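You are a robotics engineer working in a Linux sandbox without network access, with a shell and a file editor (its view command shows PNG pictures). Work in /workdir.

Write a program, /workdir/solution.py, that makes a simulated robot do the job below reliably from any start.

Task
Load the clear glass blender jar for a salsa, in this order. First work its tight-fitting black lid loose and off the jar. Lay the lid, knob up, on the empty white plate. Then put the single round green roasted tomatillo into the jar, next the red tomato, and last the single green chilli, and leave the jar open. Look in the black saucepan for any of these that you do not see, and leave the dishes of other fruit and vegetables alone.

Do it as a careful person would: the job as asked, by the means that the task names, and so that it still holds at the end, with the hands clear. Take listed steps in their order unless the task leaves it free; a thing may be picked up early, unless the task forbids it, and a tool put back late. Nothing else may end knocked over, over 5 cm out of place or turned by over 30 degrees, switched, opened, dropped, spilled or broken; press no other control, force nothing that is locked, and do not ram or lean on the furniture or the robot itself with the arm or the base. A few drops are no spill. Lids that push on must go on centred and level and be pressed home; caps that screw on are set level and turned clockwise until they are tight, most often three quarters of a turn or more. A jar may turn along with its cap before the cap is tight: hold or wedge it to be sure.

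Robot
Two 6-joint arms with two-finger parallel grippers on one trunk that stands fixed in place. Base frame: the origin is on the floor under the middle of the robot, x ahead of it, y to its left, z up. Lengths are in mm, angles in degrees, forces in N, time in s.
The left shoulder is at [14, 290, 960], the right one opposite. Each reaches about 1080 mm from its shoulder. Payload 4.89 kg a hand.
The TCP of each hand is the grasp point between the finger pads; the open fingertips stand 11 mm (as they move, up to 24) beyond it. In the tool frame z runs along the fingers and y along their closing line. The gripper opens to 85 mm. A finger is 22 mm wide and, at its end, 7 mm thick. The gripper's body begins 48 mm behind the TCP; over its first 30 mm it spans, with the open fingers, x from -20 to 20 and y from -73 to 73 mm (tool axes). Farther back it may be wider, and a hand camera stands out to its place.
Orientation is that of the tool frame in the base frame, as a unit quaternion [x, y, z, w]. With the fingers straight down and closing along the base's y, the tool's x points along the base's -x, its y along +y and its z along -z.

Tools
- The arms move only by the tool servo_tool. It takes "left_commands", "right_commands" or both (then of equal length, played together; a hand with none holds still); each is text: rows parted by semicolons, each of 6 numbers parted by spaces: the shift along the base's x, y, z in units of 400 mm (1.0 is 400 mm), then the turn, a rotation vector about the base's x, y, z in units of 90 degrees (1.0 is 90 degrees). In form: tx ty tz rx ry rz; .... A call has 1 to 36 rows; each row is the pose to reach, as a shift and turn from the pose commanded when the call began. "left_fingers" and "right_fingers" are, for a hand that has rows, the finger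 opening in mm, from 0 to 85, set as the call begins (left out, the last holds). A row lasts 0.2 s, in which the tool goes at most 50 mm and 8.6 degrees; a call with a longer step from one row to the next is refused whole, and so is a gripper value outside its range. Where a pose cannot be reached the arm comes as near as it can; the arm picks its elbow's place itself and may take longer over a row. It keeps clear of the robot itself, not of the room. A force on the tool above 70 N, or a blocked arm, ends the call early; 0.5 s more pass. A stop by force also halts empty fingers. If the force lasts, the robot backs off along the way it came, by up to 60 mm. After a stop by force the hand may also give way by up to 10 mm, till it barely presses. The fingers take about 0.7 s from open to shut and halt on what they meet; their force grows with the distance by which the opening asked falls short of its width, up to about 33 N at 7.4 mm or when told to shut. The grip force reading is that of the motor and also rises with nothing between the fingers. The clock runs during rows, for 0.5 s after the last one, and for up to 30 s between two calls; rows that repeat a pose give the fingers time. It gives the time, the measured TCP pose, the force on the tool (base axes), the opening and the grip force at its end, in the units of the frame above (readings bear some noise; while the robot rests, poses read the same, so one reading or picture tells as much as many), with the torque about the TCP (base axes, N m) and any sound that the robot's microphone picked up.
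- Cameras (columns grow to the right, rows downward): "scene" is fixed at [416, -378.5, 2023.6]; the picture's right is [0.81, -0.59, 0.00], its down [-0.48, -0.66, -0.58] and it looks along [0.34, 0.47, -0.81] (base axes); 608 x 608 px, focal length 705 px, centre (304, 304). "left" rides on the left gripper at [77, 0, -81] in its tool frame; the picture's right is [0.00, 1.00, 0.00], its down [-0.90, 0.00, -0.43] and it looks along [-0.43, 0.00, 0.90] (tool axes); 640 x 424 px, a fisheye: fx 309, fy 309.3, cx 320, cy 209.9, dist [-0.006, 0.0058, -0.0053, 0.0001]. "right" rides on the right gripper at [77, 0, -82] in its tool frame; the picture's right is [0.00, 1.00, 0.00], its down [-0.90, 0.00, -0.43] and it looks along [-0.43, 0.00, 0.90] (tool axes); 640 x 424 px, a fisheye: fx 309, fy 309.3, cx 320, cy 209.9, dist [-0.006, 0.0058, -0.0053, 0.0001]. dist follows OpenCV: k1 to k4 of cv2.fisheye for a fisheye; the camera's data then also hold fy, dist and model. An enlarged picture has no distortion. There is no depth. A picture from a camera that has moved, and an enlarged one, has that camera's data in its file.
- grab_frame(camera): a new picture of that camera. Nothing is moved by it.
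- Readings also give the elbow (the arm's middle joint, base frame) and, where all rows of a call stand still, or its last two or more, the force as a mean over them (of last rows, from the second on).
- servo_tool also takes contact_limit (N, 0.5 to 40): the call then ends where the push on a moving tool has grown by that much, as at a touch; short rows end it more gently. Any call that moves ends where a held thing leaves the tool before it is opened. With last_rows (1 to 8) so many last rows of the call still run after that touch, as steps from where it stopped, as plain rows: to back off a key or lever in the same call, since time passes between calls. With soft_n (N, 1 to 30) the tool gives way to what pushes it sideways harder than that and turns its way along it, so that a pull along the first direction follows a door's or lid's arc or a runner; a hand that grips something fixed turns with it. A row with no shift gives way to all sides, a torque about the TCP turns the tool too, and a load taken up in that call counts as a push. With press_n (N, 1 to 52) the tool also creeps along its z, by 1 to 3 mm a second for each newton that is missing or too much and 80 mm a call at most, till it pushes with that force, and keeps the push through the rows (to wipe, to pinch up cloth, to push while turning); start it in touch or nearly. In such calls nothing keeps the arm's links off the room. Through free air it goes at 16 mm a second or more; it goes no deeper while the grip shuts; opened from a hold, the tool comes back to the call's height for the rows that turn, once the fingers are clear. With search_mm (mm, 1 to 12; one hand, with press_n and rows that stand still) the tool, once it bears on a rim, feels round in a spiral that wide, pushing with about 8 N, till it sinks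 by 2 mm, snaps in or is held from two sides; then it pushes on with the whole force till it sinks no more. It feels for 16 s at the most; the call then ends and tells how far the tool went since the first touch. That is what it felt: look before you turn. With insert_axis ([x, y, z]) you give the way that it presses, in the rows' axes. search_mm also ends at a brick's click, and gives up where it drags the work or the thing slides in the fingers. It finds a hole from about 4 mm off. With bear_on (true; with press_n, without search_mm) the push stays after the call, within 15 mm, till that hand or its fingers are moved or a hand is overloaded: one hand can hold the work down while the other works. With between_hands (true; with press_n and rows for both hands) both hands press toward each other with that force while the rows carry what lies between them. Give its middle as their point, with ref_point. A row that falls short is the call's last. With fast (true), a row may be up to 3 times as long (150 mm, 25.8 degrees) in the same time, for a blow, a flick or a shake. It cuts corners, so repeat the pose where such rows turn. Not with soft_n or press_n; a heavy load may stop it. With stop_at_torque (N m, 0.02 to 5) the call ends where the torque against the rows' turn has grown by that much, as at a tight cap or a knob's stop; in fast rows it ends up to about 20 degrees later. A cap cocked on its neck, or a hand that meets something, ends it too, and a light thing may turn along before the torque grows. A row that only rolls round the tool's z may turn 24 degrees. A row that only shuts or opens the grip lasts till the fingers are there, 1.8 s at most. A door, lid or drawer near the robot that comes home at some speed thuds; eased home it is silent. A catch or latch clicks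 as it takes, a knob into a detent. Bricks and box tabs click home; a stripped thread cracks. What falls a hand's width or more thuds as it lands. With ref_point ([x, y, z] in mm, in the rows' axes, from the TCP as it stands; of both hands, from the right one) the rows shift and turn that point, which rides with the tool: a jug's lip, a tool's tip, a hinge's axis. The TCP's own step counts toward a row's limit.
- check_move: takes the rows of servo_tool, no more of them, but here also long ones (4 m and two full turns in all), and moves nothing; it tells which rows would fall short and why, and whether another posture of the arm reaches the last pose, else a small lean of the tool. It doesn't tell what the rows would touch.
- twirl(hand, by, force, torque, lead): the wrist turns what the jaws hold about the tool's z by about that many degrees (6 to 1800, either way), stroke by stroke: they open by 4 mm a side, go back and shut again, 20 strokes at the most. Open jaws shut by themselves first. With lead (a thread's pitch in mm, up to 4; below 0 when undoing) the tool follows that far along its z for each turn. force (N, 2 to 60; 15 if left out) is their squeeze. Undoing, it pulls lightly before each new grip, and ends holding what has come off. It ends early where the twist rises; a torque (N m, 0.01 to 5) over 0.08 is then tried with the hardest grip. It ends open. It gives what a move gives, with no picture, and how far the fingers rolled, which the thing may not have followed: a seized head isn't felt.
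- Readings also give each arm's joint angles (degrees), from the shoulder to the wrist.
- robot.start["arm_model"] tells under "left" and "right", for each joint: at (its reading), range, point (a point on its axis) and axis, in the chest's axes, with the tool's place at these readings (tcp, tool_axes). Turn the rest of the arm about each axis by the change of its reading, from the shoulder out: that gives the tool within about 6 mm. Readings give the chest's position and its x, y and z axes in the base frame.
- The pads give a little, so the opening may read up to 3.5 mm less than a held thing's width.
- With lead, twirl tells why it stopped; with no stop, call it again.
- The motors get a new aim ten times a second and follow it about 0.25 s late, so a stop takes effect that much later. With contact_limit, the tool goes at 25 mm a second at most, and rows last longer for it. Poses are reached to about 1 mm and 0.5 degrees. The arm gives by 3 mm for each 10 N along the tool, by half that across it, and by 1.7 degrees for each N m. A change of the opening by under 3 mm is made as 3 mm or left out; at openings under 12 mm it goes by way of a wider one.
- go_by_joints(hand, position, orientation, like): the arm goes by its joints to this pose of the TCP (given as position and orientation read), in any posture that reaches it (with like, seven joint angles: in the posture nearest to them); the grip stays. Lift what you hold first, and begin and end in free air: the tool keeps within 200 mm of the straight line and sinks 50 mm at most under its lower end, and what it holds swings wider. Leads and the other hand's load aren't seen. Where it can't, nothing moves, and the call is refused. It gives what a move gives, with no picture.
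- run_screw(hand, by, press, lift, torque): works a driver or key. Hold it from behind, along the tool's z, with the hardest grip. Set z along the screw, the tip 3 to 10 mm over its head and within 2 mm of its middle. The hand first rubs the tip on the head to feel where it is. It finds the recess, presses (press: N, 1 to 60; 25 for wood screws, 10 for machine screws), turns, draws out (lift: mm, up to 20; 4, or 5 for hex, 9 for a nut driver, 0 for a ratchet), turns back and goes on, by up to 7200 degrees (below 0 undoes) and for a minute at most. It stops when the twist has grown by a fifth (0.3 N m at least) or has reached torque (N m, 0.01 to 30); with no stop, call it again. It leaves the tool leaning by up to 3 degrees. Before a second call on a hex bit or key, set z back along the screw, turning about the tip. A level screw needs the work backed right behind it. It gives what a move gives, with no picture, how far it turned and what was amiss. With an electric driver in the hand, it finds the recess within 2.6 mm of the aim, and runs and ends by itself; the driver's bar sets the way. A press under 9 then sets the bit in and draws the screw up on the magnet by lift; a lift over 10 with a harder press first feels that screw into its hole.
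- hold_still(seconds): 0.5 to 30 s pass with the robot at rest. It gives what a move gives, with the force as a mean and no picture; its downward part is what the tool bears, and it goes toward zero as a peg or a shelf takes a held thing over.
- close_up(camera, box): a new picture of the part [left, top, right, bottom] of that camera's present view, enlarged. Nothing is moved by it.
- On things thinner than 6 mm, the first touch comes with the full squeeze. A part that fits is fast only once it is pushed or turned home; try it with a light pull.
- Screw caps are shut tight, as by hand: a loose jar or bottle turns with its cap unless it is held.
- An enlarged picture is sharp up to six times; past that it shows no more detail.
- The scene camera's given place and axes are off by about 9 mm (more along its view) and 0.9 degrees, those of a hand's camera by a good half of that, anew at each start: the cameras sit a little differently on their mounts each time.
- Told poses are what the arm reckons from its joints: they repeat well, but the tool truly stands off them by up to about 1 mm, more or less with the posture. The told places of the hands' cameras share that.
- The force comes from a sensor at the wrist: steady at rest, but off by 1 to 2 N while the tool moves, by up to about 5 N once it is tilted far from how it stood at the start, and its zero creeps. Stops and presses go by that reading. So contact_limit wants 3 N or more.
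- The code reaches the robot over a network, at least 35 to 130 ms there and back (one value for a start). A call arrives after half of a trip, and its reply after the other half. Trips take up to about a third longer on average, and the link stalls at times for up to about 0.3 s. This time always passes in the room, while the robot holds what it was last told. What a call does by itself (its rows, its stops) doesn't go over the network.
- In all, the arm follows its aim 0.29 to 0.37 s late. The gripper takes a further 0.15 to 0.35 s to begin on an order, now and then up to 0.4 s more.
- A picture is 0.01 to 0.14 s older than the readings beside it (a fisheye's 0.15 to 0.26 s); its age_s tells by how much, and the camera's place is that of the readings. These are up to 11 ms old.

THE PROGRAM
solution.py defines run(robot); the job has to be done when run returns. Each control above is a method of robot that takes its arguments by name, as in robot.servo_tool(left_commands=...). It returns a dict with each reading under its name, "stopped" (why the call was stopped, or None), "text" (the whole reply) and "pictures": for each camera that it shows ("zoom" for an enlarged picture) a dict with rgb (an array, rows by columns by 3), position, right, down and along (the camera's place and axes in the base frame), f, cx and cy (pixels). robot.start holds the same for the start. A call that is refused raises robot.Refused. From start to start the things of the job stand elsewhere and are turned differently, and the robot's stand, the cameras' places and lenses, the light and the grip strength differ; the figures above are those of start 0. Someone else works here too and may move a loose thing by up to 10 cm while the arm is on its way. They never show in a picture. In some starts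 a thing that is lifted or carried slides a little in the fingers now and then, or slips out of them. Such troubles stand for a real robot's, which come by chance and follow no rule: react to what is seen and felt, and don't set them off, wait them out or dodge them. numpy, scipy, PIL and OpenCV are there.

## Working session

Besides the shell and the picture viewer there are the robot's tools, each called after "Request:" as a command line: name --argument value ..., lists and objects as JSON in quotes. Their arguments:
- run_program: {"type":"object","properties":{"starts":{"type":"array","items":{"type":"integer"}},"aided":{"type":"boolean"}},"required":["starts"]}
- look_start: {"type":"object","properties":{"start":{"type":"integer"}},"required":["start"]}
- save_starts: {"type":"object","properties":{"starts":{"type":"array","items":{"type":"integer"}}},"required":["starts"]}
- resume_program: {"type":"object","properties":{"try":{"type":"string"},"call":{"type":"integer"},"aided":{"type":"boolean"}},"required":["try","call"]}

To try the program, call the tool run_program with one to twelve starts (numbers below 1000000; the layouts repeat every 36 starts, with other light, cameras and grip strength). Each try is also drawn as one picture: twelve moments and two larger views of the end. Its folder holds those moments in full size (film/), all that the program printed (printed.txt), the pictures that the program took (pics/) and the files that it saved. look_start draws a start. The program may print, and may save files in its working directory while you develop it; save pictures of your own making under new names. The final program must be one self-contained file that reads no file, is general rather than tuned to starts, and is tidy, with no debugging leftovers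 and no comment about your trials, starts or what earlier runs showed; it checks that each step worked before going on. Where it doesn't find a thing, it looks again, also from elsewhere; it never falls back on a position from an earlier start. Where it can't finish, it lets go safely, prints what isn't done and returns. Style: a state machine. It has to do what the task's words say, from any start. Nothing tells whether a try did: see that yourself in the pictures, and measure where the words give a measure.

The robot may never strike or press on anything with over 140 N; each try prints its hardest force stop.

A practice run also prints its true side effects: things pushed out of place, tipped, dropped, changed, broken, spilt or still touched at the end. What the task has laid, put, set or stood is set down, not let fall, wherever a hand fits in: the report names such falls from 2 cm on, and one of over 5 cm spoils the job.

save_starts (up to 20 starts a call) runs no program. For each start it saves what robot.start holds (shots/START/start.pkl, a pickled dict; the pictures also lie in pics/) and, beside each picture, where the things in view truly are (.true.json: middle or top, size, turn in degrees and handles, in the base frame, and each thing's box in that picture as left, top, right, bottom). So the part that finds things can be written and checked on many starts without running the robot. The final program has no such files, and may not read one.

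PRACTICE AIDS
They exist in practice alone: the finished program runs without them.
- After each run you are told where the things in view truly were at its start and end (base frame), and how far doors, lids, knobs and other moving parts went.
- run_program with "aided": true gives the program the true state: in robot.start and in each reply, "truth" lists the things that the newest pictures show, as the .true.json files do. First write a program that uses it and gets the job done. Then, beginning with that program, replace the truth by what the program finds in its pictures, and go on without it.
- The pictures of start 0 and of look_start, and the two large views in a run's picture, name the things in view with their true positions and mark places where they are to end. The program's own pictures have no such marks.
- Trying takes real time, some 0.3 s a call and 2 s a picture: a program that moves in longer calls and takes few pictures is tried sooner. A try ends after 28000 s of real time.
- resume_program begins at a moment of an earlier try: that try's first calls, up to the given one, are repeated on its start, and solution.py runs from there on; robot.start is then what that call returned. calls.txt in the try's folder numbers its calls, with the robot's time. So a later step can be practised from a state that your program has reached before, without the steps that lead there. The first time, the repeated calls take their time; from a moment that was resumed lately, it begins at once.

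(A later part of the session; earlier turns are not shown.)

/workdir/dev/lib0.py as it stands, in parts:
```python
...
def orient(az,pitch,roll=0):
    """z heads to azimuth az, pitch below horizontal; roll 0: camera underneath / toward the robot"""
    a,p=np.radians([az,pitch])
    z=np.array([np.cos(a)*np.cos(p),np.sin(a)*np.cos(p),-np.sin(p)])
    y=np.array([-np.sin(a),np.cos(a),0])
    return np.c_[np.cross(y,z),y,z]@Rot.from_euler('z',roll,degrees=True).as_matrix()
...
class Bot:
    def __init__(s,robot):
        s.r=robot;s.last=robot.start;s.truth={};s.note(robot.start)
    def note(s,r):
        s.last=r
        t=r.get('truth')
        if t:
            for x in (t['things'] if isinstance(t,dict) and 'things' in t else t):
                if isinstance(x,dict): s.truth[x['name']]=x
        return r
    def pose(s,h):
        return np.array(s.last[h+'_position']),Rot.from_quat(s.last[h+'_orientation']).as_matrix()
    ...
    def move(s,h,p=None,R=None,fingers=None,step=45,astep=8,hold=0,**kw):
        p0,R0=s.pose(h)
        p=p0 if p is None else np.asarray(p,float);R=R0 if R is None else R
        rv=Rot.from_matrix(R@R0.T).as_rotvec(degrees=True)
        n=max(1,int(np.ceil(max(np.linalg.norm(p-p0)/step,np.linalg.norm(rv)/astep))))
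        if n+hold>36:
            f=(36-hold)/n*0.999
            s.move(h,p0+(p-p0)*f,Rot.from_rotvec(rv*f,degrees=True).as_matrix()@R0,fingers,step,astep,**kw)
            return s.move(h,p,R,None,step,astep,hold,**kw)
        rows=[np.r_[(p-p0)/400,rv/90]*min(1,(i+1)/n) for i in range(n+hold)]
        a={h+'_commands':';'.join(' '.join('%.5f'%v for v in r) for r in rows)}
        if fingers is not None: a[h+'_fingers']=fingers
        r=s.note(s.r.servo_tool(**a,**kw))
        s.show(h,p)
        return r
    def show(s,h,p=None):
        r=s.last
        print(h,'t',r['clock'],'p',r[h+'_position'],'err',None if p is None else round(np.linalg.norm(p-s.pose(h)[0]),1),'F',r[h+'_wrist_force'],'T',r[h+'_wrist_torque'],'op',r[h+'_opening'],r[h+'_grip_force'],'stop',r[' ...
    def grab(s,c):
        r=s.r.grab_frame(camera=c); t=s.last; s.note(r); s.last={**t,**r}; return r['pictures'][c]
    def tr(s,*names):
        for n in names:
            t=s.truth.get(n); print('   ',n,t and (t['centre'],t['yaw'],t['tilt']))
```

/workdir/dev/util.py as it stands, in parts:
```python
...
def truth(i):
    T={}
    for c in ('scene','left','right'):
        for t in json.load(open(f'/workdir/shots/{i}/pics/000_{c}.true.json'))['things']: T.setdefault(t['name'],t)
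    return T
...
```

View /workdir/runs/004_start1/film.png

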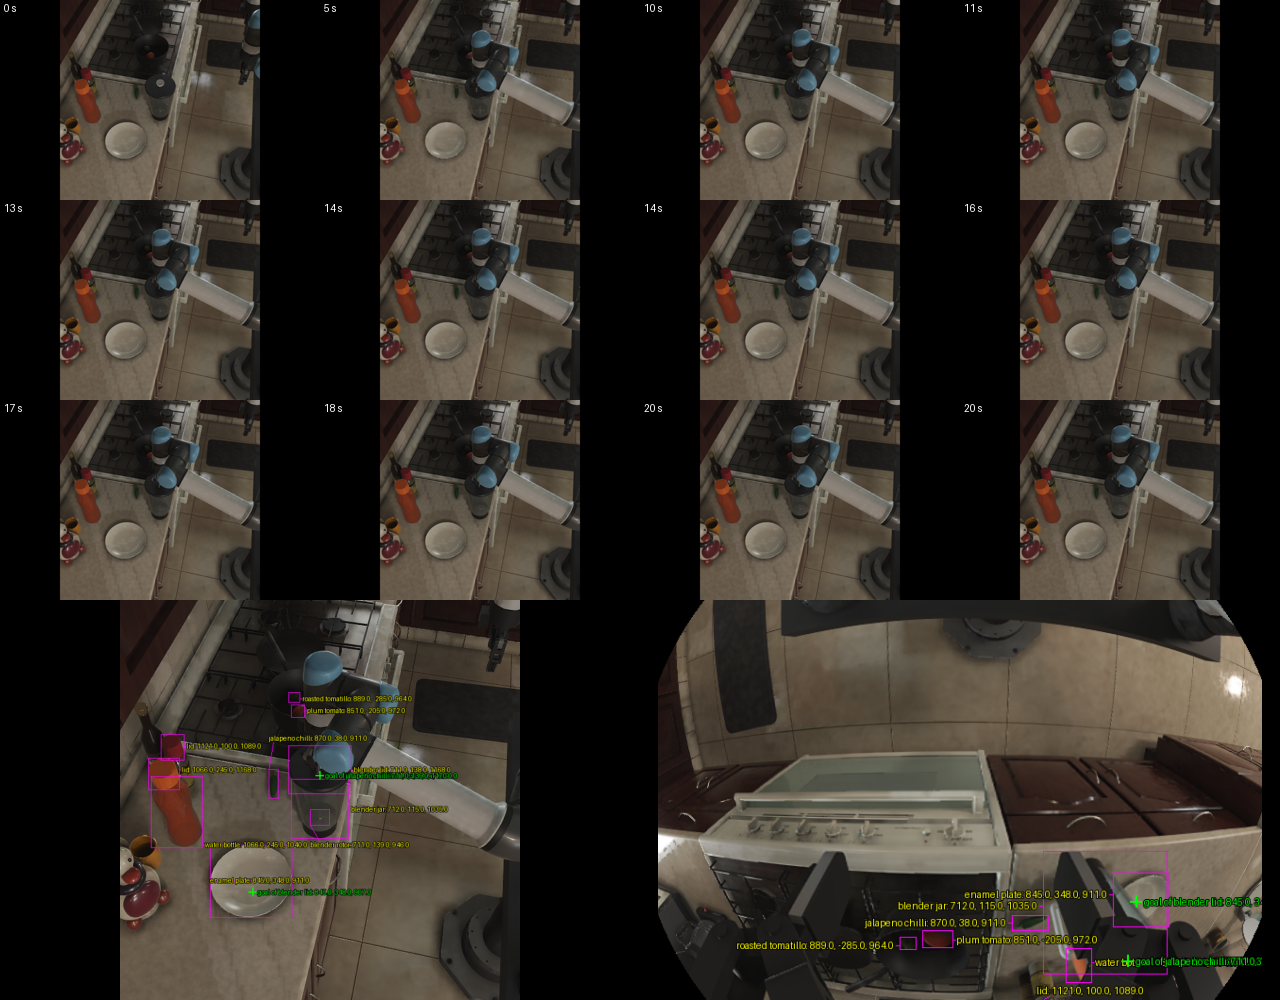

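```bash
cd /workdir; cat > dev/tile.py <<'E'
import sys,cv2,numpy as np
# tile.py out cols scale files...
out,cols,sc=sys.argv[1],int(sys.argv[2]),float(sys.argv[3])
ims=[]
for f in sys.argv[4:]:
    im=cv2.imread(f); im=cv2.resize(im,None,fx=sc,fy=sc,interpolation=cv2.INTER_AREA if sc<1 else cv2.INTER_CUBIC)
    cv2.putText(im,'/'.join(f.split('/')[-3::2])[:-4],(4,14),0,0.45,(0,255,255),1); ims.append(im)
H=max(i.shape[0] for i in ims);W=max(i.shape[1] for i in ims)
rows=(len(ims)+cols-1)//cols
C=np.zeros((rows*H,cols*W,3),np.uint8)
for k,im in enumerate(ims): C[k//cols*H:k//cols*H+im.shape[0],k%cols*W:k%cols*W+im.shape[1]]=im
cv2.imwrite(out,C)
E
python3 dev/tile.py view/a.png 2 1 runs/004_start1/pics/00{2,4,7}_left.png
```

```text
(no output)
```

View /workdir/view/a.png

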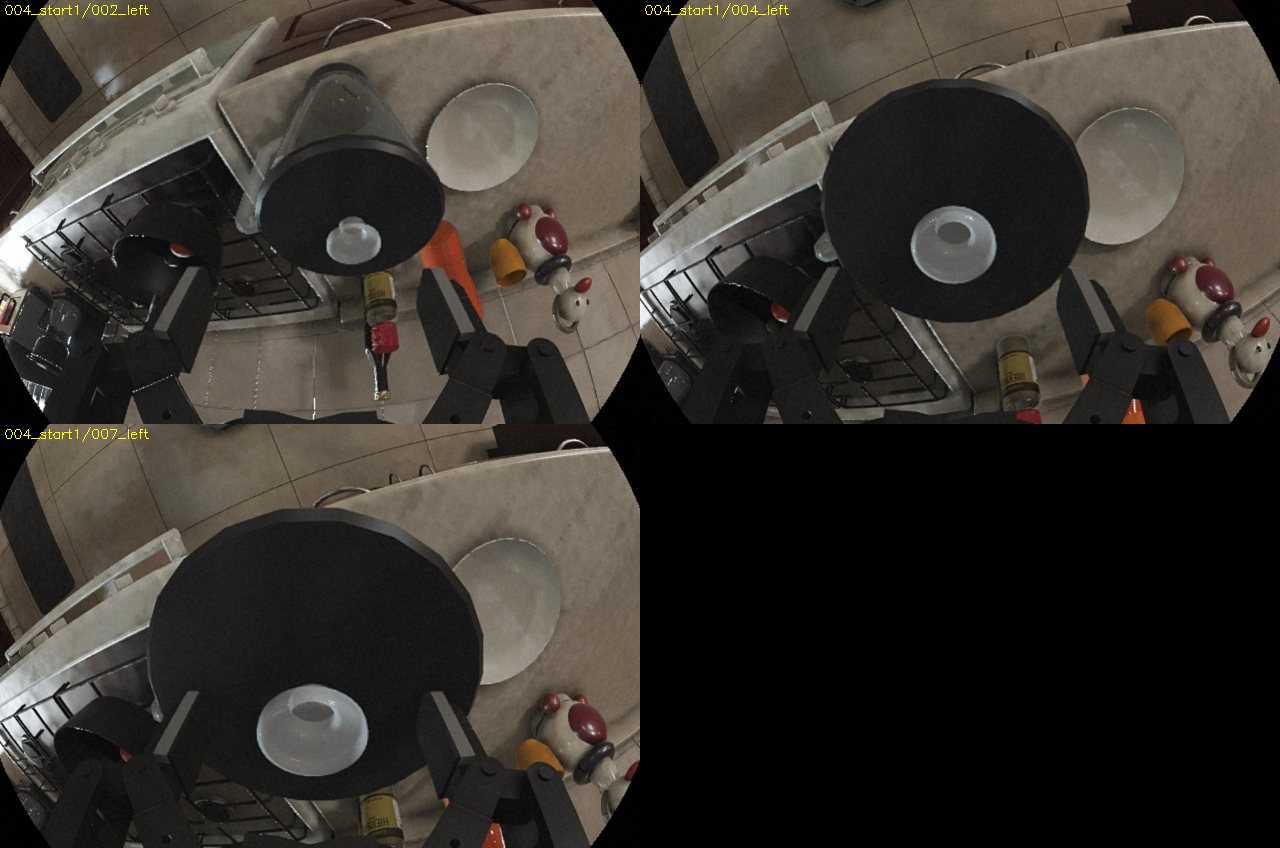

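```bash
cd /workdir; python3 - <<'E'
s=open('dev/lib0.py').read()
s=s.replace("s.r=robot;s.last=robot.start;s.truth={};s.note(robot.start)","s.r=robot;s.last=robot.start;s.truth={};s.note(robot.start);s.cmd={h:s.pose(h) for h in ('left','right')}")
s=s.replace("        p0,R0=s.pose(h)\n","        p0,R0=s.cmd[h]\n")
s=s.replace("        s.show(h,p)\n","        s.cmd[h]=s.pose(h) if r['stopped'] else (p,R)\n        s.show(h,p)\n")
s+='''    def rel(s,h,d=(0,0,0),rv=(0,0,0),about=None,**kw):
        p,R=s.cmd[h];Q=Rot.from_rotvec(rv,degrees=True).as_matrix()
        c=p if about is None else np.asarray(about,float)
        return s.move(h,c+Q@(p-c)+np.asarray(d,float),Q@R,**kw)
    def zoom(s,c,box):
        r=s.r.close_up(camera=c,box=[int(v) for v in box]);return r['pictures']['zoom']
def project(p,X):
    d=np.asarray(X,float)-p['position'];x,y,z=d@p['right'],d@p['down'],d@p['along']
    if p.get('model')=='fisheye':
        r=np.hypot(x,y);t=np.arctan2(r,z);k=p['dist'];td=t*(1+k[0]*t**2+k[1]*t**4+k[2]*t**6+k[3]*t**8)
        return np.stack([p['cx']+p['f']*td*x/r,p['cy']+p['fy']*td*y/r],-1)
    return np.stack([p['cx']+p['f']*x/z,p['cy']+p['f']*y/z],-1)
'''
open('dev/lib0.py','w').write(s)
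E
cat > dev/e2.py <<'E'
def run(robot):
    b=Bot(robot)
    k=np.array(b.truth['blender lid']['handles'][0])
    b.move('right',[480,60,1100],orient(10,15,0))
    p=b.grab('right')
    u,v=project(p,k+[0,-20,-130]); z=b.zoom('right',[u-160,v-160,u+160,v+160]); print({a:c for a,c in z.items() if a!='rgb'})
    b.move('right',[480,130,1220],orient(0,25,0))
    p=b.grab('right')
    u,v=project(p,k+[0,0,-20]); z=b.zoom('right',[u-90,v-90,u+90,v+90])
    b.move('right',[480,-250,1300],orient(0,0,0))
    p=b.grab('right')
    b.move('right',[400,-200,1300],orient(0,90,0))
    b.move('left',k+[0,0,60],orient(-20,90,0))
    b.move('left',k+[0,0,4],step=10)
    b.move('left',fingers=0,hold=5)
    def st(): b.grab('scene');b.tr('blender lid','blender jar')
    b.rel('left',[0,0,2],hold=2);st()
    for a in (15,-30,15): b.rel('left',rv=[0,0,a],hold=2);st()
    for a in (5,-10,5): b.rel('left',rv=[a,0,0],hold=2);st()
    b.rel('left',[0,0,6],hold=2);st()
E
cat dev/lib0.py dev/e2.py > solution.py
```

```text
(no output)
```

Request:
run_program --starts '[1]' --aided true

```text
start 1: the program crashed; ended at 3 s after 3 calls; force stops 0; side effects: none; picture: runs/005_start1/film.png
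truly, at the start (base frame, mm): blender jar middle [710.0, 115.0, 1017.0], turned -87.0 degrees; blender lid middle [709.0, 139.0, 1150.0], turned -87.0 degrees; enamel plate middle [845.0, 348.0, 911.0], turned 84.0 degrees; roasted tomatillo middle [889.0, -285.0, 964.0], turned -93.0 degrees; plum tomato middle [851.0, -205.0, 972.0], turned -95.0 degrees; jalapeno chilli middle [870.0, 38.0, 911.0], turned 110.0 degrees
truly, at the end (base frame, mm): blender jar middle [710.0, 115.0, 1017.0], turned -87.0 degrees; blender lid middle [709.0, 139.0, 1150.0], turned -87.0 degrees; enamel plate middle [845.0, 348.0, 911.0], turned 84.0 degrees; roasted tomatillo middle [889.0, -285.0, 964.0], turned -93.0 degrees; plum tomato middle [851.0, -205.0, 972.0], turned -95.0 degrees; jalapeno chilli middle [870.0, 38.0, 911.0], turned 110.0 degrees; blender rotor middle [709.0, 139.0, 928.0], turned to -0.0 degrees (shut 0.0, open 360.0); oven knob middle [637.0, -165.0, 834.0], turned to 0.0 degrees (shut 0.0, open 240.0); oven light button middle [640.0, -230.0, 830.0], slid to -0.0 (shut 0.0, open 4.0)
truly, parts that move: blender rotor turns from 0 (shut) to 360 (open) degrees: -0 at the start, -0 to -0 on the way, -0 at the end; oven knob turns from 0 (shut) to 240 (open) degrees: 0 at the start, 0 to 0 on the way, 0 at the end; oven light button slides from 0 (shut) to 4 (open) mm: -0 at the start, -0 to -0 on the way, -0 at the end
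right t 2.7 p [479.7, 60.0, 1100.3] err 0.4 F [-0.3, 2.7, 0.8] T [-0.11, 0.03, -0.38] op 85.1 0.0 stop None
Traceback (most recent call last):
  File "solution.py", line 78, in run
    u,v=project(p,k+[0,-20,-130]); z=b.zoom('right',[u-160,v-160,u+160,v+160]); print({a:c for a,c in z.items() if a!='rgb'})
                                     ~~~~~~^^^^^^^^^^^^^^^^^^^^^^^^^^^^^^^^^^^
  File "solution.py", line 66, in zoom
    r=s.r.close_up(camera=c,box=[int(v) for v in box]);return r['pictures']['zoom']
Refused: -14 is not a number from 0 to 424
```

```bash
cd /workdir; python3 - <<'E'
s=open('dev/lib0.py').read()
s=s.replace("box=[int(v) for v in box]","box=[int(v) for v in np.clip(box,0,[608]*4 if c=='scene' else [640,424,640,424])]")
open('dev/lib0.py','w').write(s)
E
cat dev/lib0.py dev/e2.py > solution.py
```

```text
(no output)
```

Request:
run_program --starts '[1]' --aided true

```text
start 1: the program ran to its end; ended at 31 s after 28 calls; force stops 0; side effects: blender jar/cap is still touched; picture: runs/006_start1/film.png
truly, at the start (base frame, mm): blender jar middle [710.0, 115.0, 1017.0], turned -87.0 degrees; blender lid middle [709.0, 139.0, 1150.0], turned -87.0 degrees; enamel plate middle [845.0, 348.0, 911.0], turned 84.0 degrees; roasted tomatillo middle [889.0, -285.0, 964.0], turned -93.0 degrees; plum tomato middle [851.0, -205.0, 972.0], turned -95.0 degrees; jalapeno chilli middle [870.0, 38.0, 911.0], turned 110.0 degrees
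truly, at the end (base frame, mm): blender jar middle [711.0, 117.0, 1020.0], turned -87.0 degrees; blender lid middle [709.0, 139.0, 1153.0], turned -87.0 degrees; enamel plate middle [845.0, 348.0, 911.0], turned 84.0 degrees; roasted tomatillo middle [889.0, -285.0, 964.0], turned -93.0 degrees; plum tomato middle [851.0, -205.0, 972.0], turned -95.0 degrees; jalapeno chilli middle [870.0, 38.0, 911.0], turned 110.0 degrees; blender rotor middle [710.0, 142.0, 932.0], turned to 0.0 degrees (shut 0.0, open 360.0); lid middle [1066.0, 245.0, 1168.0], turned 180.0 degrees; water bottle middle [1066.0, 245.0, 1040.0], turned 180.0 degrees; lid middle [1121.0, 100.0, 1089.0], turned -70.0 degrees
truly, parts that move: blender rotor turns from 0 (shut) to 360 (open) degrees: -0 at the start, -0 to -0 on the way, 0 at the end; oven knob turns from 0 (shut) to 240 (open) degrees: 0 at the start, 0 to 0 on the way, 0 at the end; oven light button slides from 0 (shut) to 4 (open) mm: -0 at the start, -0 to -0 on the way, -0 at the end; pot drawer slides from 0 (shut) to 350 (open) mm: 0 at the start, 0 to 0 on the way, 0 at the end
0.9847,  0.0012]), 'down': array([-0.1808, -0.0331,  0.983 ]), 'along': array([0.968 , 0.1709, 0.1837]), 'f': 454.9, 'cx': 276.6, 'cy': 453.9, 'age_s': 0.232}
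right t 4.6 p [480.0, 130.0, 1219.4] err 0.6 F [-0.6, 2.1, -0.3] T [-0.11, -0.09, -0.29] op 85.1 0.1 stop None
right t 7.3 p [480.3, -250.5, 1299.9] err 0.6 F [-0.7, 3.4, 0.4] T [0.01, 0.03, -0.52] op 85.1 0.1 stop None
right t 10.7 p [400.0, -199.9, 1299.8] err 0.2 F [-0.1, -0.2, -0.3] T [0.03, -0.03, 0.0] op 85.1 0.0 stop None
left t 13.4 p [709.5, 139.1, 1227.4] err 0.8 F [0.0, 0.1, -0.1] T [-0.02, 0.0, 0.0] op 85.1 0.0 stop None
left t 15.3 p [709.3, 138.8, 1172.2] err 0.4 F [0.3, -0.1, 0.5] T [0.01, 0.05, 0.01] op 85.1 0.1 stop None
left t 18.0 p [709.3, 138.6, 1172.4] err 0.6 F [0.2, -0.8, 0.7] T [0.07, 0.05, 0.02] op 39.6 19.3 stop None
left t 19.3 p [709.3, 138.9, 1172.4] err 1.6 F [0.9, -1.6, -2.8] T [0.03, 0.12, -0.01] op 39.6 19.7 stop None
    blender lid ([709.0, 139.0, 1150.0], -87.0, 0)
    blender jar ([710.0, 115.0, 1018.0], -87.0, 0)
left t 21.0 p [709.7, 138.7, 1172.3] err 1.9 F [0.4, -0.7, -5.7] T [0.05, 0.05, 0.0] op 39.6 19.9 stop None
    blender lid ([709.0, 139.0, 1150.0], -72.0, 0)
    blender jar ([717.0, 116.0, 1017.0], -72.0, 0)
left t 23.0 p [708.9, 139.2, 1172.4] err 1.6 F [0.3, 0.4, -3.2] T [-0.04, 0.07, -0.02] op 39.6 19.8 stop None
    blender lid ([709.0, 139.0, 1150.0], -103.0, 0)
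    blender jar ([703.0, 116.0, 1018.0], -103.0, 0)
left t 24.6 p [709.0, 138.9, 1172.3] err 1.7 F [0.2, -2.1, -2.8] T [0.04, 0.13, 0.0] op 39.6 20.0 stop None
    blender lid ([709.0, 139.0, 1150.0], -88.0, 0)
    blender jar ([710.0, 115.0, 1018.0], -88.0, 0)
left t 26.0 p [709.0, 138.6, 1173.8] err 0.4 F [0.8, -2.0, -2.5] T [-0.24, 0.13, 0.01] op 39.2 19.7 stop None
    blender lid ([709.0, 139.0, 1150.0], -87.0, 0)
    blender jar ([710.0, 115.0, 1017.0], -87.0, 0)
left t 27.6 p [709.2, 139.2, 1173.7] err 0.4 F [-0.7, 1.8, 0.1] T [0.38, -0.11, 0.01] op 39.2 20.0 stop None
    blender lid ([709.0, 139.0, 1150.0], -87.0, 0)
    blender jar ([710.0, 115.0, 1018.0], -87.0, 0)
left t 29.0 p [709.2, 138.7, 1173.9] err 0.4 F [0.0, -1.0, 0.3] T [-0.33, 0.13, 0.0] op 39.6 19.3 stop None
    blender lid ([709.0, 139.0, 1150.0], -87.0, 0)
    blender jar ([710.0, 115.0, 1018.0], -87.0, 0)
left t 30.4 p [709.4, 138.5, 1176.9] err 3.2 F [0.8, -0.7, -9.0] T [0.15, 0.12, 0.0] op 39.6 20.1 stop None
    blender lid ([709.0, 139.0, 1153.0], -87.0, 1)
    blender jar ([711.0, 117.0, 1020.0], -87.0, 1)
```

```bash
cd /workdir; ls runs/006_start1/pics | head -20;  python3 dev/tile.py view/a.png 3 0.9 runs/006_start1/pics/*zoom*.png runs/006_start1/pics/00[1-9]_right.png
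```

```text
000_left.json
000_left.png
000_right.json
000_right.png
000_scene.json
000_scene.png
002_right.json
002_right.png
003_zoom.json
003_zoom.png
005_right.json
005_right.png
006_zoom.json
006_zoom.png
009_right.json
009_right.png
017_scene.json
017_scene.png
019_scene.json
019_scene.png
```

View /workdir/view/a.png

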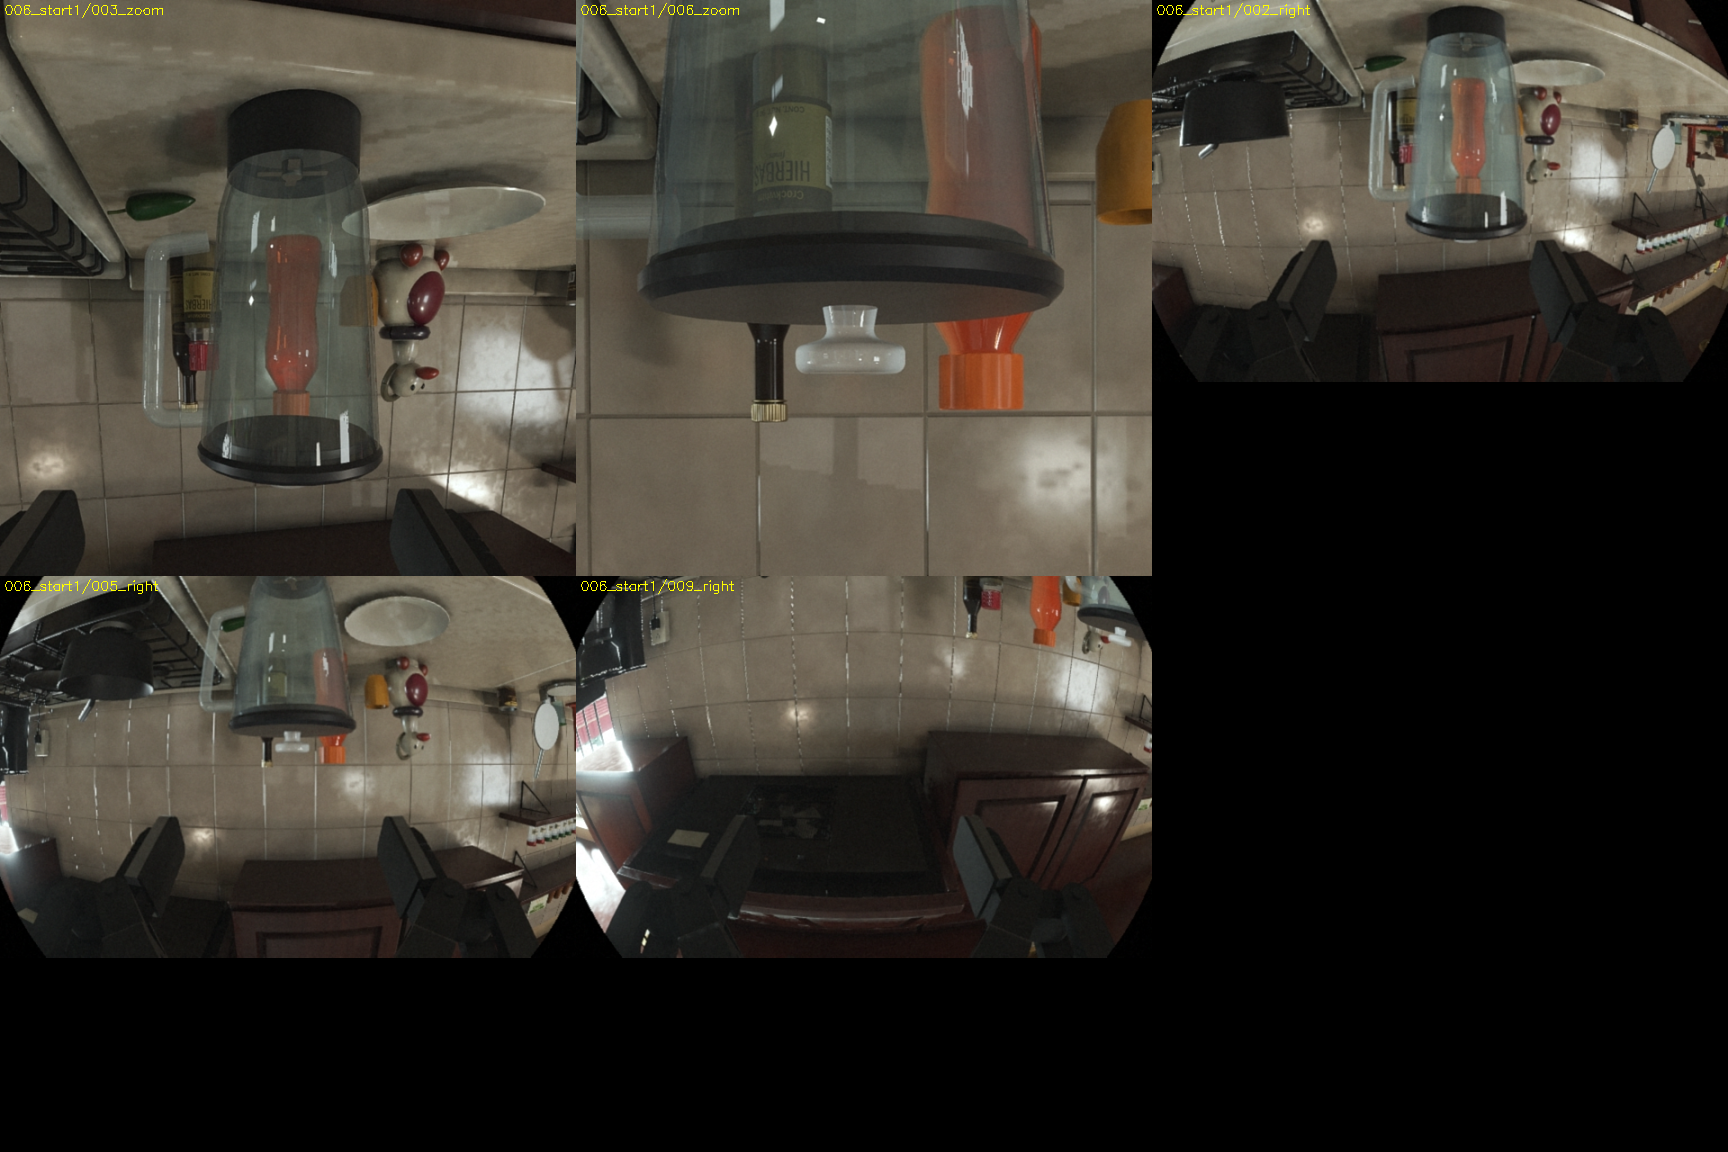

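```bash
cd /workdir; cat > dev/e3.py <<'E'
def run(robot):
    b=Bot(robot)
    k=np.array(b.truth['blender lid']['handles'][0])
    pl=np.array(b.truth['enamel plate']['centre'])
    b.move('left',k+[0,0,60],orient(-20,90,0))
    b.move('left',k+[0,0,4],step=10)
    b.move('left',fingers=0,hold=5)
    def st(): b.grab('scene');b.tr('blender lid','blender jar')
    b.rel('left',[0,0,3],hold=2)
    b.rel('left',[60,-30,0],rv=[0,0,-58],astep=4,hold=2);st()
    b.rel('left',[0,0,-3],hold=2)
    hd=np.array(b.truth['blender jar']['handles'][0]);print(hd)
    R=orient(35,15,0)
    b.move('right',hd-R[:,2]*120,R,fingers=60)
    b.grab('right')
    b.move('right',hd+R[:,2]*0,R,step=20)
    b.move('right',fingers=0,hold=5)
    b.grab('right')
    for i in range(12):
        b.rel('left',[0,0,2.5],hold=1);b.show('right')
        if i%3==2: st()
    b.rel('left',[0,0,40]);st()
    b.move('right',fingers=60,hold=3)
    b.rel('right',-R[:,2]*120)
    b.move('left',[pl[0],pl[1],1240])
    b.move('left',[pl[0],pl[1],980])
    b.move('left',[pl[0],pl[1],930],contact_limit=4)
    b.move('left',fingers=70,hold=3)
    b.rel('left',[0,0,150]);st()
E
cat dev/lib0.py dev/e3.py > solution.py
```

```text
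(no output)
```

Request:
run_program --starts '[1]' --aided true

```text
start 1: the program ran to its end; ended at 49 s after 38 calls; force stops 1, the hardest at 70 N; side effects: blender jar was pushed out of place; picture: runs/007_start1/film.png
truly, at the start (base frame, mm): blender jar middle [710.0, 115.0, 1017.0], turned -87.0 degrees; blender lid middle [709.0, 139.0, 1150.0], turned -87.0 degrees; enamel plate middle [845.0, 348.0, 911.0], turned 84.0 degrees; roasted tomatillo middle [889.0, -285.0, 964.0], turned -93.0 degrees; plum tomato middle [851.0, -205.0, 972.0], turned -95.0 degrees; jalapeno chilli middle [870.0, 38.0, 911.0], turned 110.0 degrees
truly, at the end (base frame, mm): blender jar middle [748.0, 104.0, 1017.0], turned -145.0 degrees; blender lid middle [830.0, 309.0, 937.0], turned -146.0 degrees; enamel plate middle [844.0, 345.0, 911.0], turned 84.0 degrees; roasted tomatillo middle [889.0, -285.0, 964.0], turned -93.0 degrees; plum tomato middle [851.0, -205.0, 972.0], turned -95.0 degrees; jalapeno chilli middle [870.0, 38.0, 911.0], turned 110.0 degrees; lid middle [1066.0, 245.0, 1168.0], turned 180.0 degrees; water bottle middle [1066.0, 245.0, 1040.0], turned 180.0 degrees; blender rotor middle [768.0, 118.0, 928.0], turned to -0.0 degrees (shut 0.0, open 360.0); oven knob middle [637.0, -165.0, 834.0], turned to 0.0 degrees (shut 0.0, open 240.0); ceramic goose middle [1090.0, 447.0, 1034.0], turned -118.0 degrees; lid middle [1121.0, 100.0, 1089.0], turned -70.0 degrees; herb jar middle [1121.0, 100.0, 1004.0], turned -70.0 degrees; pot drawer middle [854.0, 192.0, 750.0], slid to 0.0 (shut 0.0, open 350.0); saucepan middle [903.0, -308.0, 1005.0], turned -52.0 degrees; seasoning sauce bottle middle [1191.0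, 75.0, 1050.0], turned -80.0 degrees
truly, parts that move: blender rotor turns from 0 (shut) to 360 (open) degrees: -0 at the start, -0 to -0 on the way, -0 at the end; pot drawer slides from 0 (shut) to 350 (open) mm: 0 at the start, 0 to 0 on the way, 0 at the end; oven knob turns from 0 (shut) to 240 (open) degrees: 0 at the start, 0 to 0 on the way, 0 at the end; front left burner knob turns from 0 (shut) to 160 (open) degrees: 0 at the start, 0 to 0 on the way, 0 at the end; pan drawer slides from 0 (shut) to 350 (open) mm: 0 at the start, 0 to 0 on the way, 0 at the end
 -0.04] op 15.6 19.9 stop None
left t 32.3 p [768.9, 108.8, 1194.0] err 0.5 F [0.2, -0.2, -0.2] T [0.04, 0.03, -0.01] op 39.6 19.4 stop None
right t 32.3 p [679.3, 56.6, 1046.5] err None F [0.1, 4.2, 0.9] T [-0.18, 0.13, -0.07] op 15.6 19.6 stop None
    blender lid ([769.0, 110.0, 1172.0], -146.0, 3)
    blender jar ([748.0, 103.0, 1018.0], -146.0, 1)
left t 33.5 p [768.9, 109.0, 1196.2] err 0.8 F [0.1, -0.3, -1.2] T [0.02, 0.04, 0.01] op 39.6 19.8 stop None
right t 33.5 p [679.3, 56.6, 1046.5] err None F [0.1, 4.3, 0.8] T [-0.19, 0.14, -0.08] op 15.6 19.1 stop None
left t 34.8 p [767.8, 109.2, 1198.4] err 1.6 F [0.2, -0.8, -0.7] T [0.1, 0.03, -0.02] op 39.6 19.9 stop None
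right t 34.8 p [679.3, 56.6, 1046.5] err None F [0.1, 4.4, 1.2] T [-0.22, 0.17, -0.1] op 15.6 19.7 stop None
left t 36.0 p [767.6, 109.9, 1200.3] err 2.4 F [0.6, -0.4, -0.5] T [0.05, 0.09, 0.0] op 39.6 19.6 stop None
right t 36.0 p [679.3, 56.6, 1046.5] err None F [0.1, 4.1, 0.9] T [-0.18, 0.12, -0.08] op 15.6 19.8 stop None
    blender lid ([768.0, 111.0, 1179.0], -146.0, 3)
    blender jar ([748.0, 103.0, 1018.0], -146.0, 1)
left t 37.0 p [767.6, 109.9, 1200.3] err 41.7 F [0.7, -0.3, -0.6] T [0.03, 0.11, 0.0] op 39.6 19.5 stop None
    blender lid ([768.0, 111.0, 1179.0], -146.0, 3)
    blender jar ([748.0, 103.0, 1018.0], -146.0, 1)
right t 39.2 p [679.7, 56.2, 1047.1] err 0.7 F [-0.2, 2.3, 1.3] T [-0.18, 0.06, -0.26] op 60.5 0.0 stop None
right t 40.6 p [584.5, -10.5, 1077.5] err 0.7 F [0.3, 2.0, 0.9] T [-0.15, 0.05, -0.19] op 60.5 0.0 stop None
left t 42.5 p [828.7, 309.4, 1197.6] err 59.6 F [0.0, -0.8, -0.6] T [0.1, -0.01, 0.01] op 39.6 19.7 stop None
left t 44.6 p [830.6, 309.1, 961.6] err 45.4 F [0.0, 0.8, 2.6] T [-0.03, 0.11, -0.01] op 39.6 20.1 stop stopped in row 6 (left hand): the force on the tool passed its limit at 70 N (the readings are from after the stop); the commanded pose is now the measured one
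left t 45.8 p [830.5, 310.6, 960.9] err 50.6 F [1.0, 0.9, 2.1] T [-0.08, 0.1, 0.01] op 39.6 19.6 stop stopped in row 1 (left hand): the force on the tool changed by as much as was asked; the commanded pose now lies on the row's line, as far along as the tool got
left t 47.7 p [830.8, 309.5, 959.8] err 1.6 F [0.8, -0.6, 0.4] T [0.08, 0.11, 0.01] op 70.0 0.0 stop None
left t 49.2 p [831.0, 309.5, 1109.3] err 2.0 F [0.0, 0.0, -0.1] T [-0.01, -0.01, 0.02] op 70.0 0.1 stop None
    blender lid ([830.0, 309.0, 937.0], -146.0, 9)
    blender jar ([748.0, 104.0, 1017.0], -145.0, 0)
```

View /workdir/runs/007_start1/film.png

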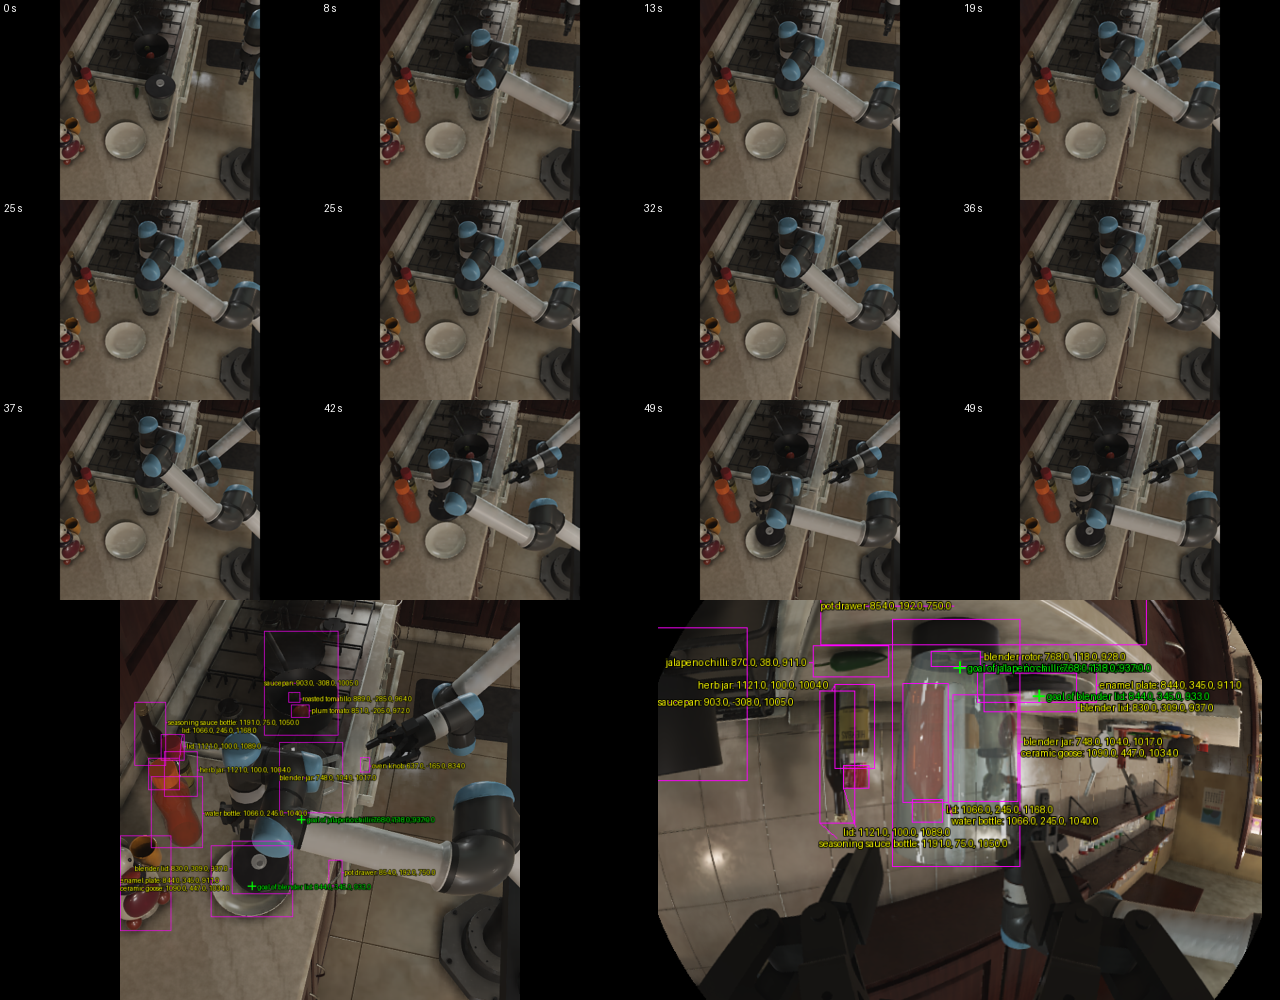

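```bash
cd /workdir; cat > dev/e4.py <<'E'
def run(robot):
    b=Bot(robot)
    k=np.array(b.truth['blender lid']['handles'][0])
    def st(): b.grab('scene');b.tr('blender lid','blender jar')
    R=orient(-25,55,0)
    b.move('left',k+[0,0,60],R)
    b.move('left',k+[0,0,1],step=10)
    b.move('left',fingers=0,hold=5)
    # press lid edge with the right fingertips
    R=orient(50,35,0)
    d=np.array([np.cos(np.radians(50)),np.sin(np.radians(50)),0])
    tip=np.array([k[0],k[1],1149])-d*62
    p=tip-R[:,2]*24+[0,0,9]
    b.move('right',p+[0,0,25]-d*60,R,fingers=0)
    b.move('right',p+[0,0,10],R)
    b.grab('right')
    b.move('right',p+[0,0,-10],R,contact_limit=3,step=2)
    st()
    for i in range(10):
        b.rel('left',[0,0,1.5],hold=1);b.show('right')
        if i%3==2: st()
    st()
E
cat dev/lib0.py dev/e4.py > solution.py
```

```text
(no output)
```

Request:
run_program --starts '[1]' --aided true

```text
start 1: the program ran to its end; ended at 25 s after 22 calls; force stops 0; side effects: blender jar/cap is still touched; picture: runs/008_start1/film.png
truly, at the start (base frame, mm): blender jar middle [710.0, 115.0, 1017.0], turned -87.0 degrees; blender lid middle [709.0, 139.0, 1150.0], turned -87.0 degrees; enamel plate middle [845.0, 348.0, 911.0], turned 84.0 degrees; roasted tomatillo middle [889.0, -285.0, 964.0], turned -93.0 degrees; plum tomato middle [851.0, -205.0, 972.0], turned -95.0 degrees; jalapeno chilli middle [870.0, 38.0, 911.0], turned 110.0 degrees
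truly, at the end (base frame, mm): blender jar middle [720.0, 125.0, 1025.0], turned -87.0 degrees; blender lid middle [711.0, 139.0, 1158.0], turned -87.0 degrees; enamel plate middle [845.0, 348.0, 911.0], turned 84.0 degrees; roasted tomatillo middle [889.0, -285.0, 964.0], turned -93.0 degrees; plum tomato middle [851.0, -205.0, 972.0], turned -95.0 degrees; jalapeno chilli middle [870.0, 38.0, 911.0], turned 110.0 degrees; blender rotor middle [724.0, 156.0, 938.0], turned to -0.0 degrees (shut 0.0, open 360.0); lid middle [1066.0, 245.0, 1168.0], turned 180.0 degrees; water bottle middle [1066.0, 245.0, 1040.0], turned 180.0 degrees; oven knob middle [637.0, -165.0, 834.0], turned to 0.0 degrees (shut 0.0, open 240.0); lid middle [1121.0, 100.0, 1089.0], turned -70.0 degrees; saucepan middle [903.0, -308.0, 1005.0], turned -52.0 degrees
truly, parts that move: blender rotor turns from 0 (shut) to 360 (open) degrees: -0 at the start, -0 to -0 on the way, -0 at the end; pot drawer slides from 0 (shut) to 350 (open) mm: 0 at the start, 0 to 0 on the way, 0 at the end; oven knob turns from 0 (shut) to 240 (open) degrees: 0 at the start, 0 to 0 on the way, 0 at the end
15.0 p [656.3, 76.7, 1172.1] err None F [0.0, 0.7, 1.0] T [-0.13, -0.03, -0.04] op 0.0 15.0 stop None
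left t 16.1 p [708.0, 138.4, 1173.4] err 1.8 F [-0.9, -0.3, -9.5] T [-0.03, 0.01, 0.01] op 39.2 19.7 stop None
right t 16.1 p [656.5, 76.6, 1172.2] err None F [0.6, 1.1, 1.5] T [-0.15, -0.07, -0.11] op 0.0 10.1 stop None
left t 17.2 p [708.7, 138.0, 1174.5] err 1.4 F [-1.4, -0.2, -11.9] T [0.17, -0.05, 0.02] op 39.2 19.4 stop None
right t 17.2 p [656.6, 76.6, 1172.5] err None F [1.7, 0.9, 2.7] T [-0.11, -0.08, -0.06] op 0.0 9.6 stop None
    blender lid ([710.0, 138.0, 1151.0], -87.0, 0)
    blender jar ([711.0, 115.0, 1018.0], -87.0, 0)
left t 18.4 p [708.9, 138.3, 1175.6] err 0.9 F [-0.9, -1.9, -13.9] T [0.24, -0.14, 0.13] op 39.2 19.4 stop None
right t 18.4 p [656.8, 76.7, 1172.7] err None F [0.5, 2.0, 4.5] T [-0.05, -0.12, -0.09] op 0.0 10.3 stop None
left t 19.6 p [708.8, 137.8, 1177.1] err 1.4 F [-1.1, -1.5, -13.9] T [0.28, -0.15, 0.13] op 39.2 19.4 stop None
right t 19.6 p [656.8, 76.5, 1172.8] err None F [0.9, 1.5, 4.5] T [-0.05, -0.1, -0.08] op 0.0 10.1 stop None
left t 20.7 p [708.4, 138.0, 1178.3] err 1.2 F [-0.9, -1.4, -15.1] T [0.12, -0.18, 0.08] op 39.2 19.0 stop None
right t 20.7 p [656.8, 76.8, 1173.1] err None F [0.8, 2.2, 5.2] T [-0.04, -0.1, -0.07] op 0.0 10.2 stop None
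    blender lid ([710.0, 138.0, 1154.0], -87.0, 2)
    blender jar ([714.0, 119.0, 1021.0], -87.0, 2)
left t 21.9 p [708.6, 138.1, 1179.6] err 1.0 F [-1.7, -2.6, -14.9] T [0.2, -0.14, 0.1] op 39.2 19.0 stop None
right t 21.9 p [656.9, 77.0, 1173.2] err None F [1.3, 3.3, 5.7] T [-0.07, -0.12, -0.09] op 0.0 10.1 stop None
left t 23.0 p [708.7, 137.9, 1181.7] err 1.3 F [-1.0, -2.6, -14.7] T [0.17, -0.05, 0.11] op 39.2 19.3 stop None
right t 23.0 p [656.9, 77.1, 1173.2] err None F [1.2, 3.2, 5.9] T [-0.08, -0.09, -0.09] op 0.0 10.0 stop None
left t 24.1 p [708.2, 138.1, 1182.5] err 1.2 F [-1.3, -3.0, -15.4] T [0.13, -0.12, 0.13] op 39.2 19.4 stop None
right t 24.1 p [656.7, 77.5, 1173.5] err None F [1.3, 3.7, 5.9] T [-0.06, -0.1, -0.07] op 0.0 10.1 stop None
    blender lid ([710.0, 139.0, 1158.0], -87.0, 5)
    blender jar ([719.0, 124.0, 1024.0], -87.0, 5)
left t 25.4 p [709.0, 138.1, 1183.9] err 0.9 F [-1.8, -3.2, -14.9] T [0.16, -0.05, 0.12] op 39.2 19.2 stop None
right t 25.4 p [656.9, 77.4, 1173.5] err None F [2.0, 3.5, 5.9] T [-0.05, -0.1, -0.07] op 0.0 10.2 stop None
    blender lid ([711.0, 139.0, 1158.0], -87.0, 6)
    blender jar ([720.0, 125.0, 1025.0], -87.0, 6)
```

```bash
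cd /workdir; cat $(ls -d runs/*|tail -1)/printed.txt | cut -c1-150
```

```text
left t 2.5 p [708.9, 138.8, 1227.5] err 0.5 F [0.1, -0.6, -0.4] T [-0.02, 0.04, 0.1] op 85.1 0.0 stop None
left t 4.4 p [708.9, 139.0, 1168.9] err 0.1 F [-0.1, -0.8, 0.4] T [0.04, 0.07, 0.13] op 85.1 0.1 stop None
left t 7.5 p [707.5, 138.6, 1173.3] err 4.6 F [-1.5, -0.7, 8.6] T [-0.05, 0.08, 0.1] op 39.2 19.4 stop None
right t 10.4 p [617.4, 30.1, 1196.7] err 0.7 F [-0.1, 1.2, 0.4] T [-0.16, -0.06, -0.09] op 0.0 15.9 stop None
right t 11.5 p [656.2, 76.7, 1181.9] err 0.4 F [0.1, 1.0, 0.8] T [-0.16, -0.02, -0.06] op 0.0 15.0 stop None
right t 13.8 p [656.2, 76.8, 1172.1] err 10.3 F [0.1, 1.4, 1.3] T [-0.12, -0.08, -0.09] op 0.0 9.9 stop stopped in row 8 (right hand): the force on th
    blender lid ([709.0, 138.0, 1150.0], -87.0, 0)
    blender jar ([710.0, 114.0, 1017.0], -87.0, 0)
left t 15.0 p [707.5, 138.6, 1173.3] err 3.2 F [-0.6, 0.2, -3.9] T [-0.1, -0.03, 0.04] op 39.2 20.0 stop None
right t 15.0 p [656.3, 76.7, 1172.1] err None F [0.0, 0.7, 1.0] T [-0.13, -0.03, -0.04] op 0.0 15.0 stop None
left t 16.1 p [708.0, 138.4, 1173.4] err 1.8 F [-0.9, -0.3, -9.5] T [-0.03, 0.01, 0.01] op 39.2 19.7 stop None
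right t 16.1 p [656.5, 76.6, 1172.2] err None F [0.6, 1.1, 1.5] T [-0.15, -0.07, -0.11] op 0.0 10.1 stop None
left t 17.2 p [708.7, 138.0, 1174.5] err 1.4 F [-1.4, -0.2, -11.9] T [0.17, -0.05, 0.02] op 39.2 19.4 stop None
right t 17.2 p [656.6, 76.6, 1172.5] err None F [1.7, 0.9, 2.7] T [-0.11, -0.08, -0.06] op 0.0 9.6 stop None
    blender lid ([710.0, 138.0, 1151.0], -87.0, 0)
    blender jar ([711.0, 115.0, 1018.0], -87.0, 0)
left t 18.4 p [708.9, 138.3, 1175.6] err 0.9 F [-0.9, -1.9, -13.9] T [0.24, -0.14, 0.13] op 39.2 19.4 stop None
right t 18.4 p [656.8, 76.7, 1172.7] err None F [0.5, 2.0, 4.5] T [-0.05, -0.12, -0.09] op 0.0 10.3 stop None
left t 19.6 p [708.8, 137.8, 1177.1] err 1.4 F [-1.1, -1.5, -13.9] T [0.28, -0.15, 0.13] op 39.2 19.4 stop None
right t 19.6 p [656.8, 76.5, 1172.8] err None F [0.9, 1.5, 4.5] T [-0.05, -0.1, -0.08] op 0.0 10.1 stop None
left t 20.7 p [708.4, 138.0, 1178.3] err 1.2 F [-0.9, -1.4, -15.1] T [0.12, -0.18, 0.08] op 39.2 19.0 stop None
right t 20.7 p [656.8, 76.8, 1173.1] err None F [0.8, 2.2, 5.2] T [-0.04, -0.1, -0.07] op 0.0 10.2 stop None
    blender lid ([710.0, 138.0, 1154.0], -87.0, 2)
    blender jar ([714.0, 119.0, 1021.0], -87.0, 2)
left t 21.9 p [708.6, 138.1, 1179.6] err 1.0 F [-1.7, -2.6, -14.9] T [0.2, -0.14, 0.1] op 39.2 19.0 stop None
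right t 21.9 p [656.9, 77.0, 1173.2] err None F [1.3, 3.3, 5.7] T [-0.07, -0.12, -0.09] op 0.0 10.1 stop None
left t 23.0 p [708.7, 137.9, 1181.7] err 1.3 F [-1.0, -2.6, -14.7] T [0.17, -0.05, 0.11] op 39.2 19.3 stop None
right t 23.0 p [656.9, 77.1, 1173.2] err None F [1.2, 3.2, 5.9] T [-0.08, -0.09, -0.09] op 0.0 10.0 stop None
left t 24.1 p [708.2, 138.1, 1182.5] err 1.2 F [-1.3, -3.0, -15.4] T [0.13, -0.12, 0.13] op 39.2 19.4 stop None
right t 24.1 p [656.7, 77.5, 1173.5] err None F [1.3, 3.7, 5.9] T [-0.06, -0.1, -0.07] op 0.0 10.1 stop None
    blender lid ([710.0, 139.0, 1158.0], -87.0, 5)
    blender jar ([719.0, 124.0, 1024.0], -87.0, 5)
left t 25.4 p [709.0, 138.1, 1183.9] err 0.9 F [-1.8, -3.2, -14.9] T [0.16, -0.05, 0.12] op 39.2 19.2 stop None
right t 25.4 p [656.9, 77.4, 1173.5] err None F [2.0, 3.5, 5.9] T [-0.05, -0.1, -0.07] op 0.0 10.2 stop None
    blender lid ([711.0, 139.0, 1158.0], -87.0, 6)
    blender jar ([720.0, 125.0, 1025.0], -87.0, 6)
```

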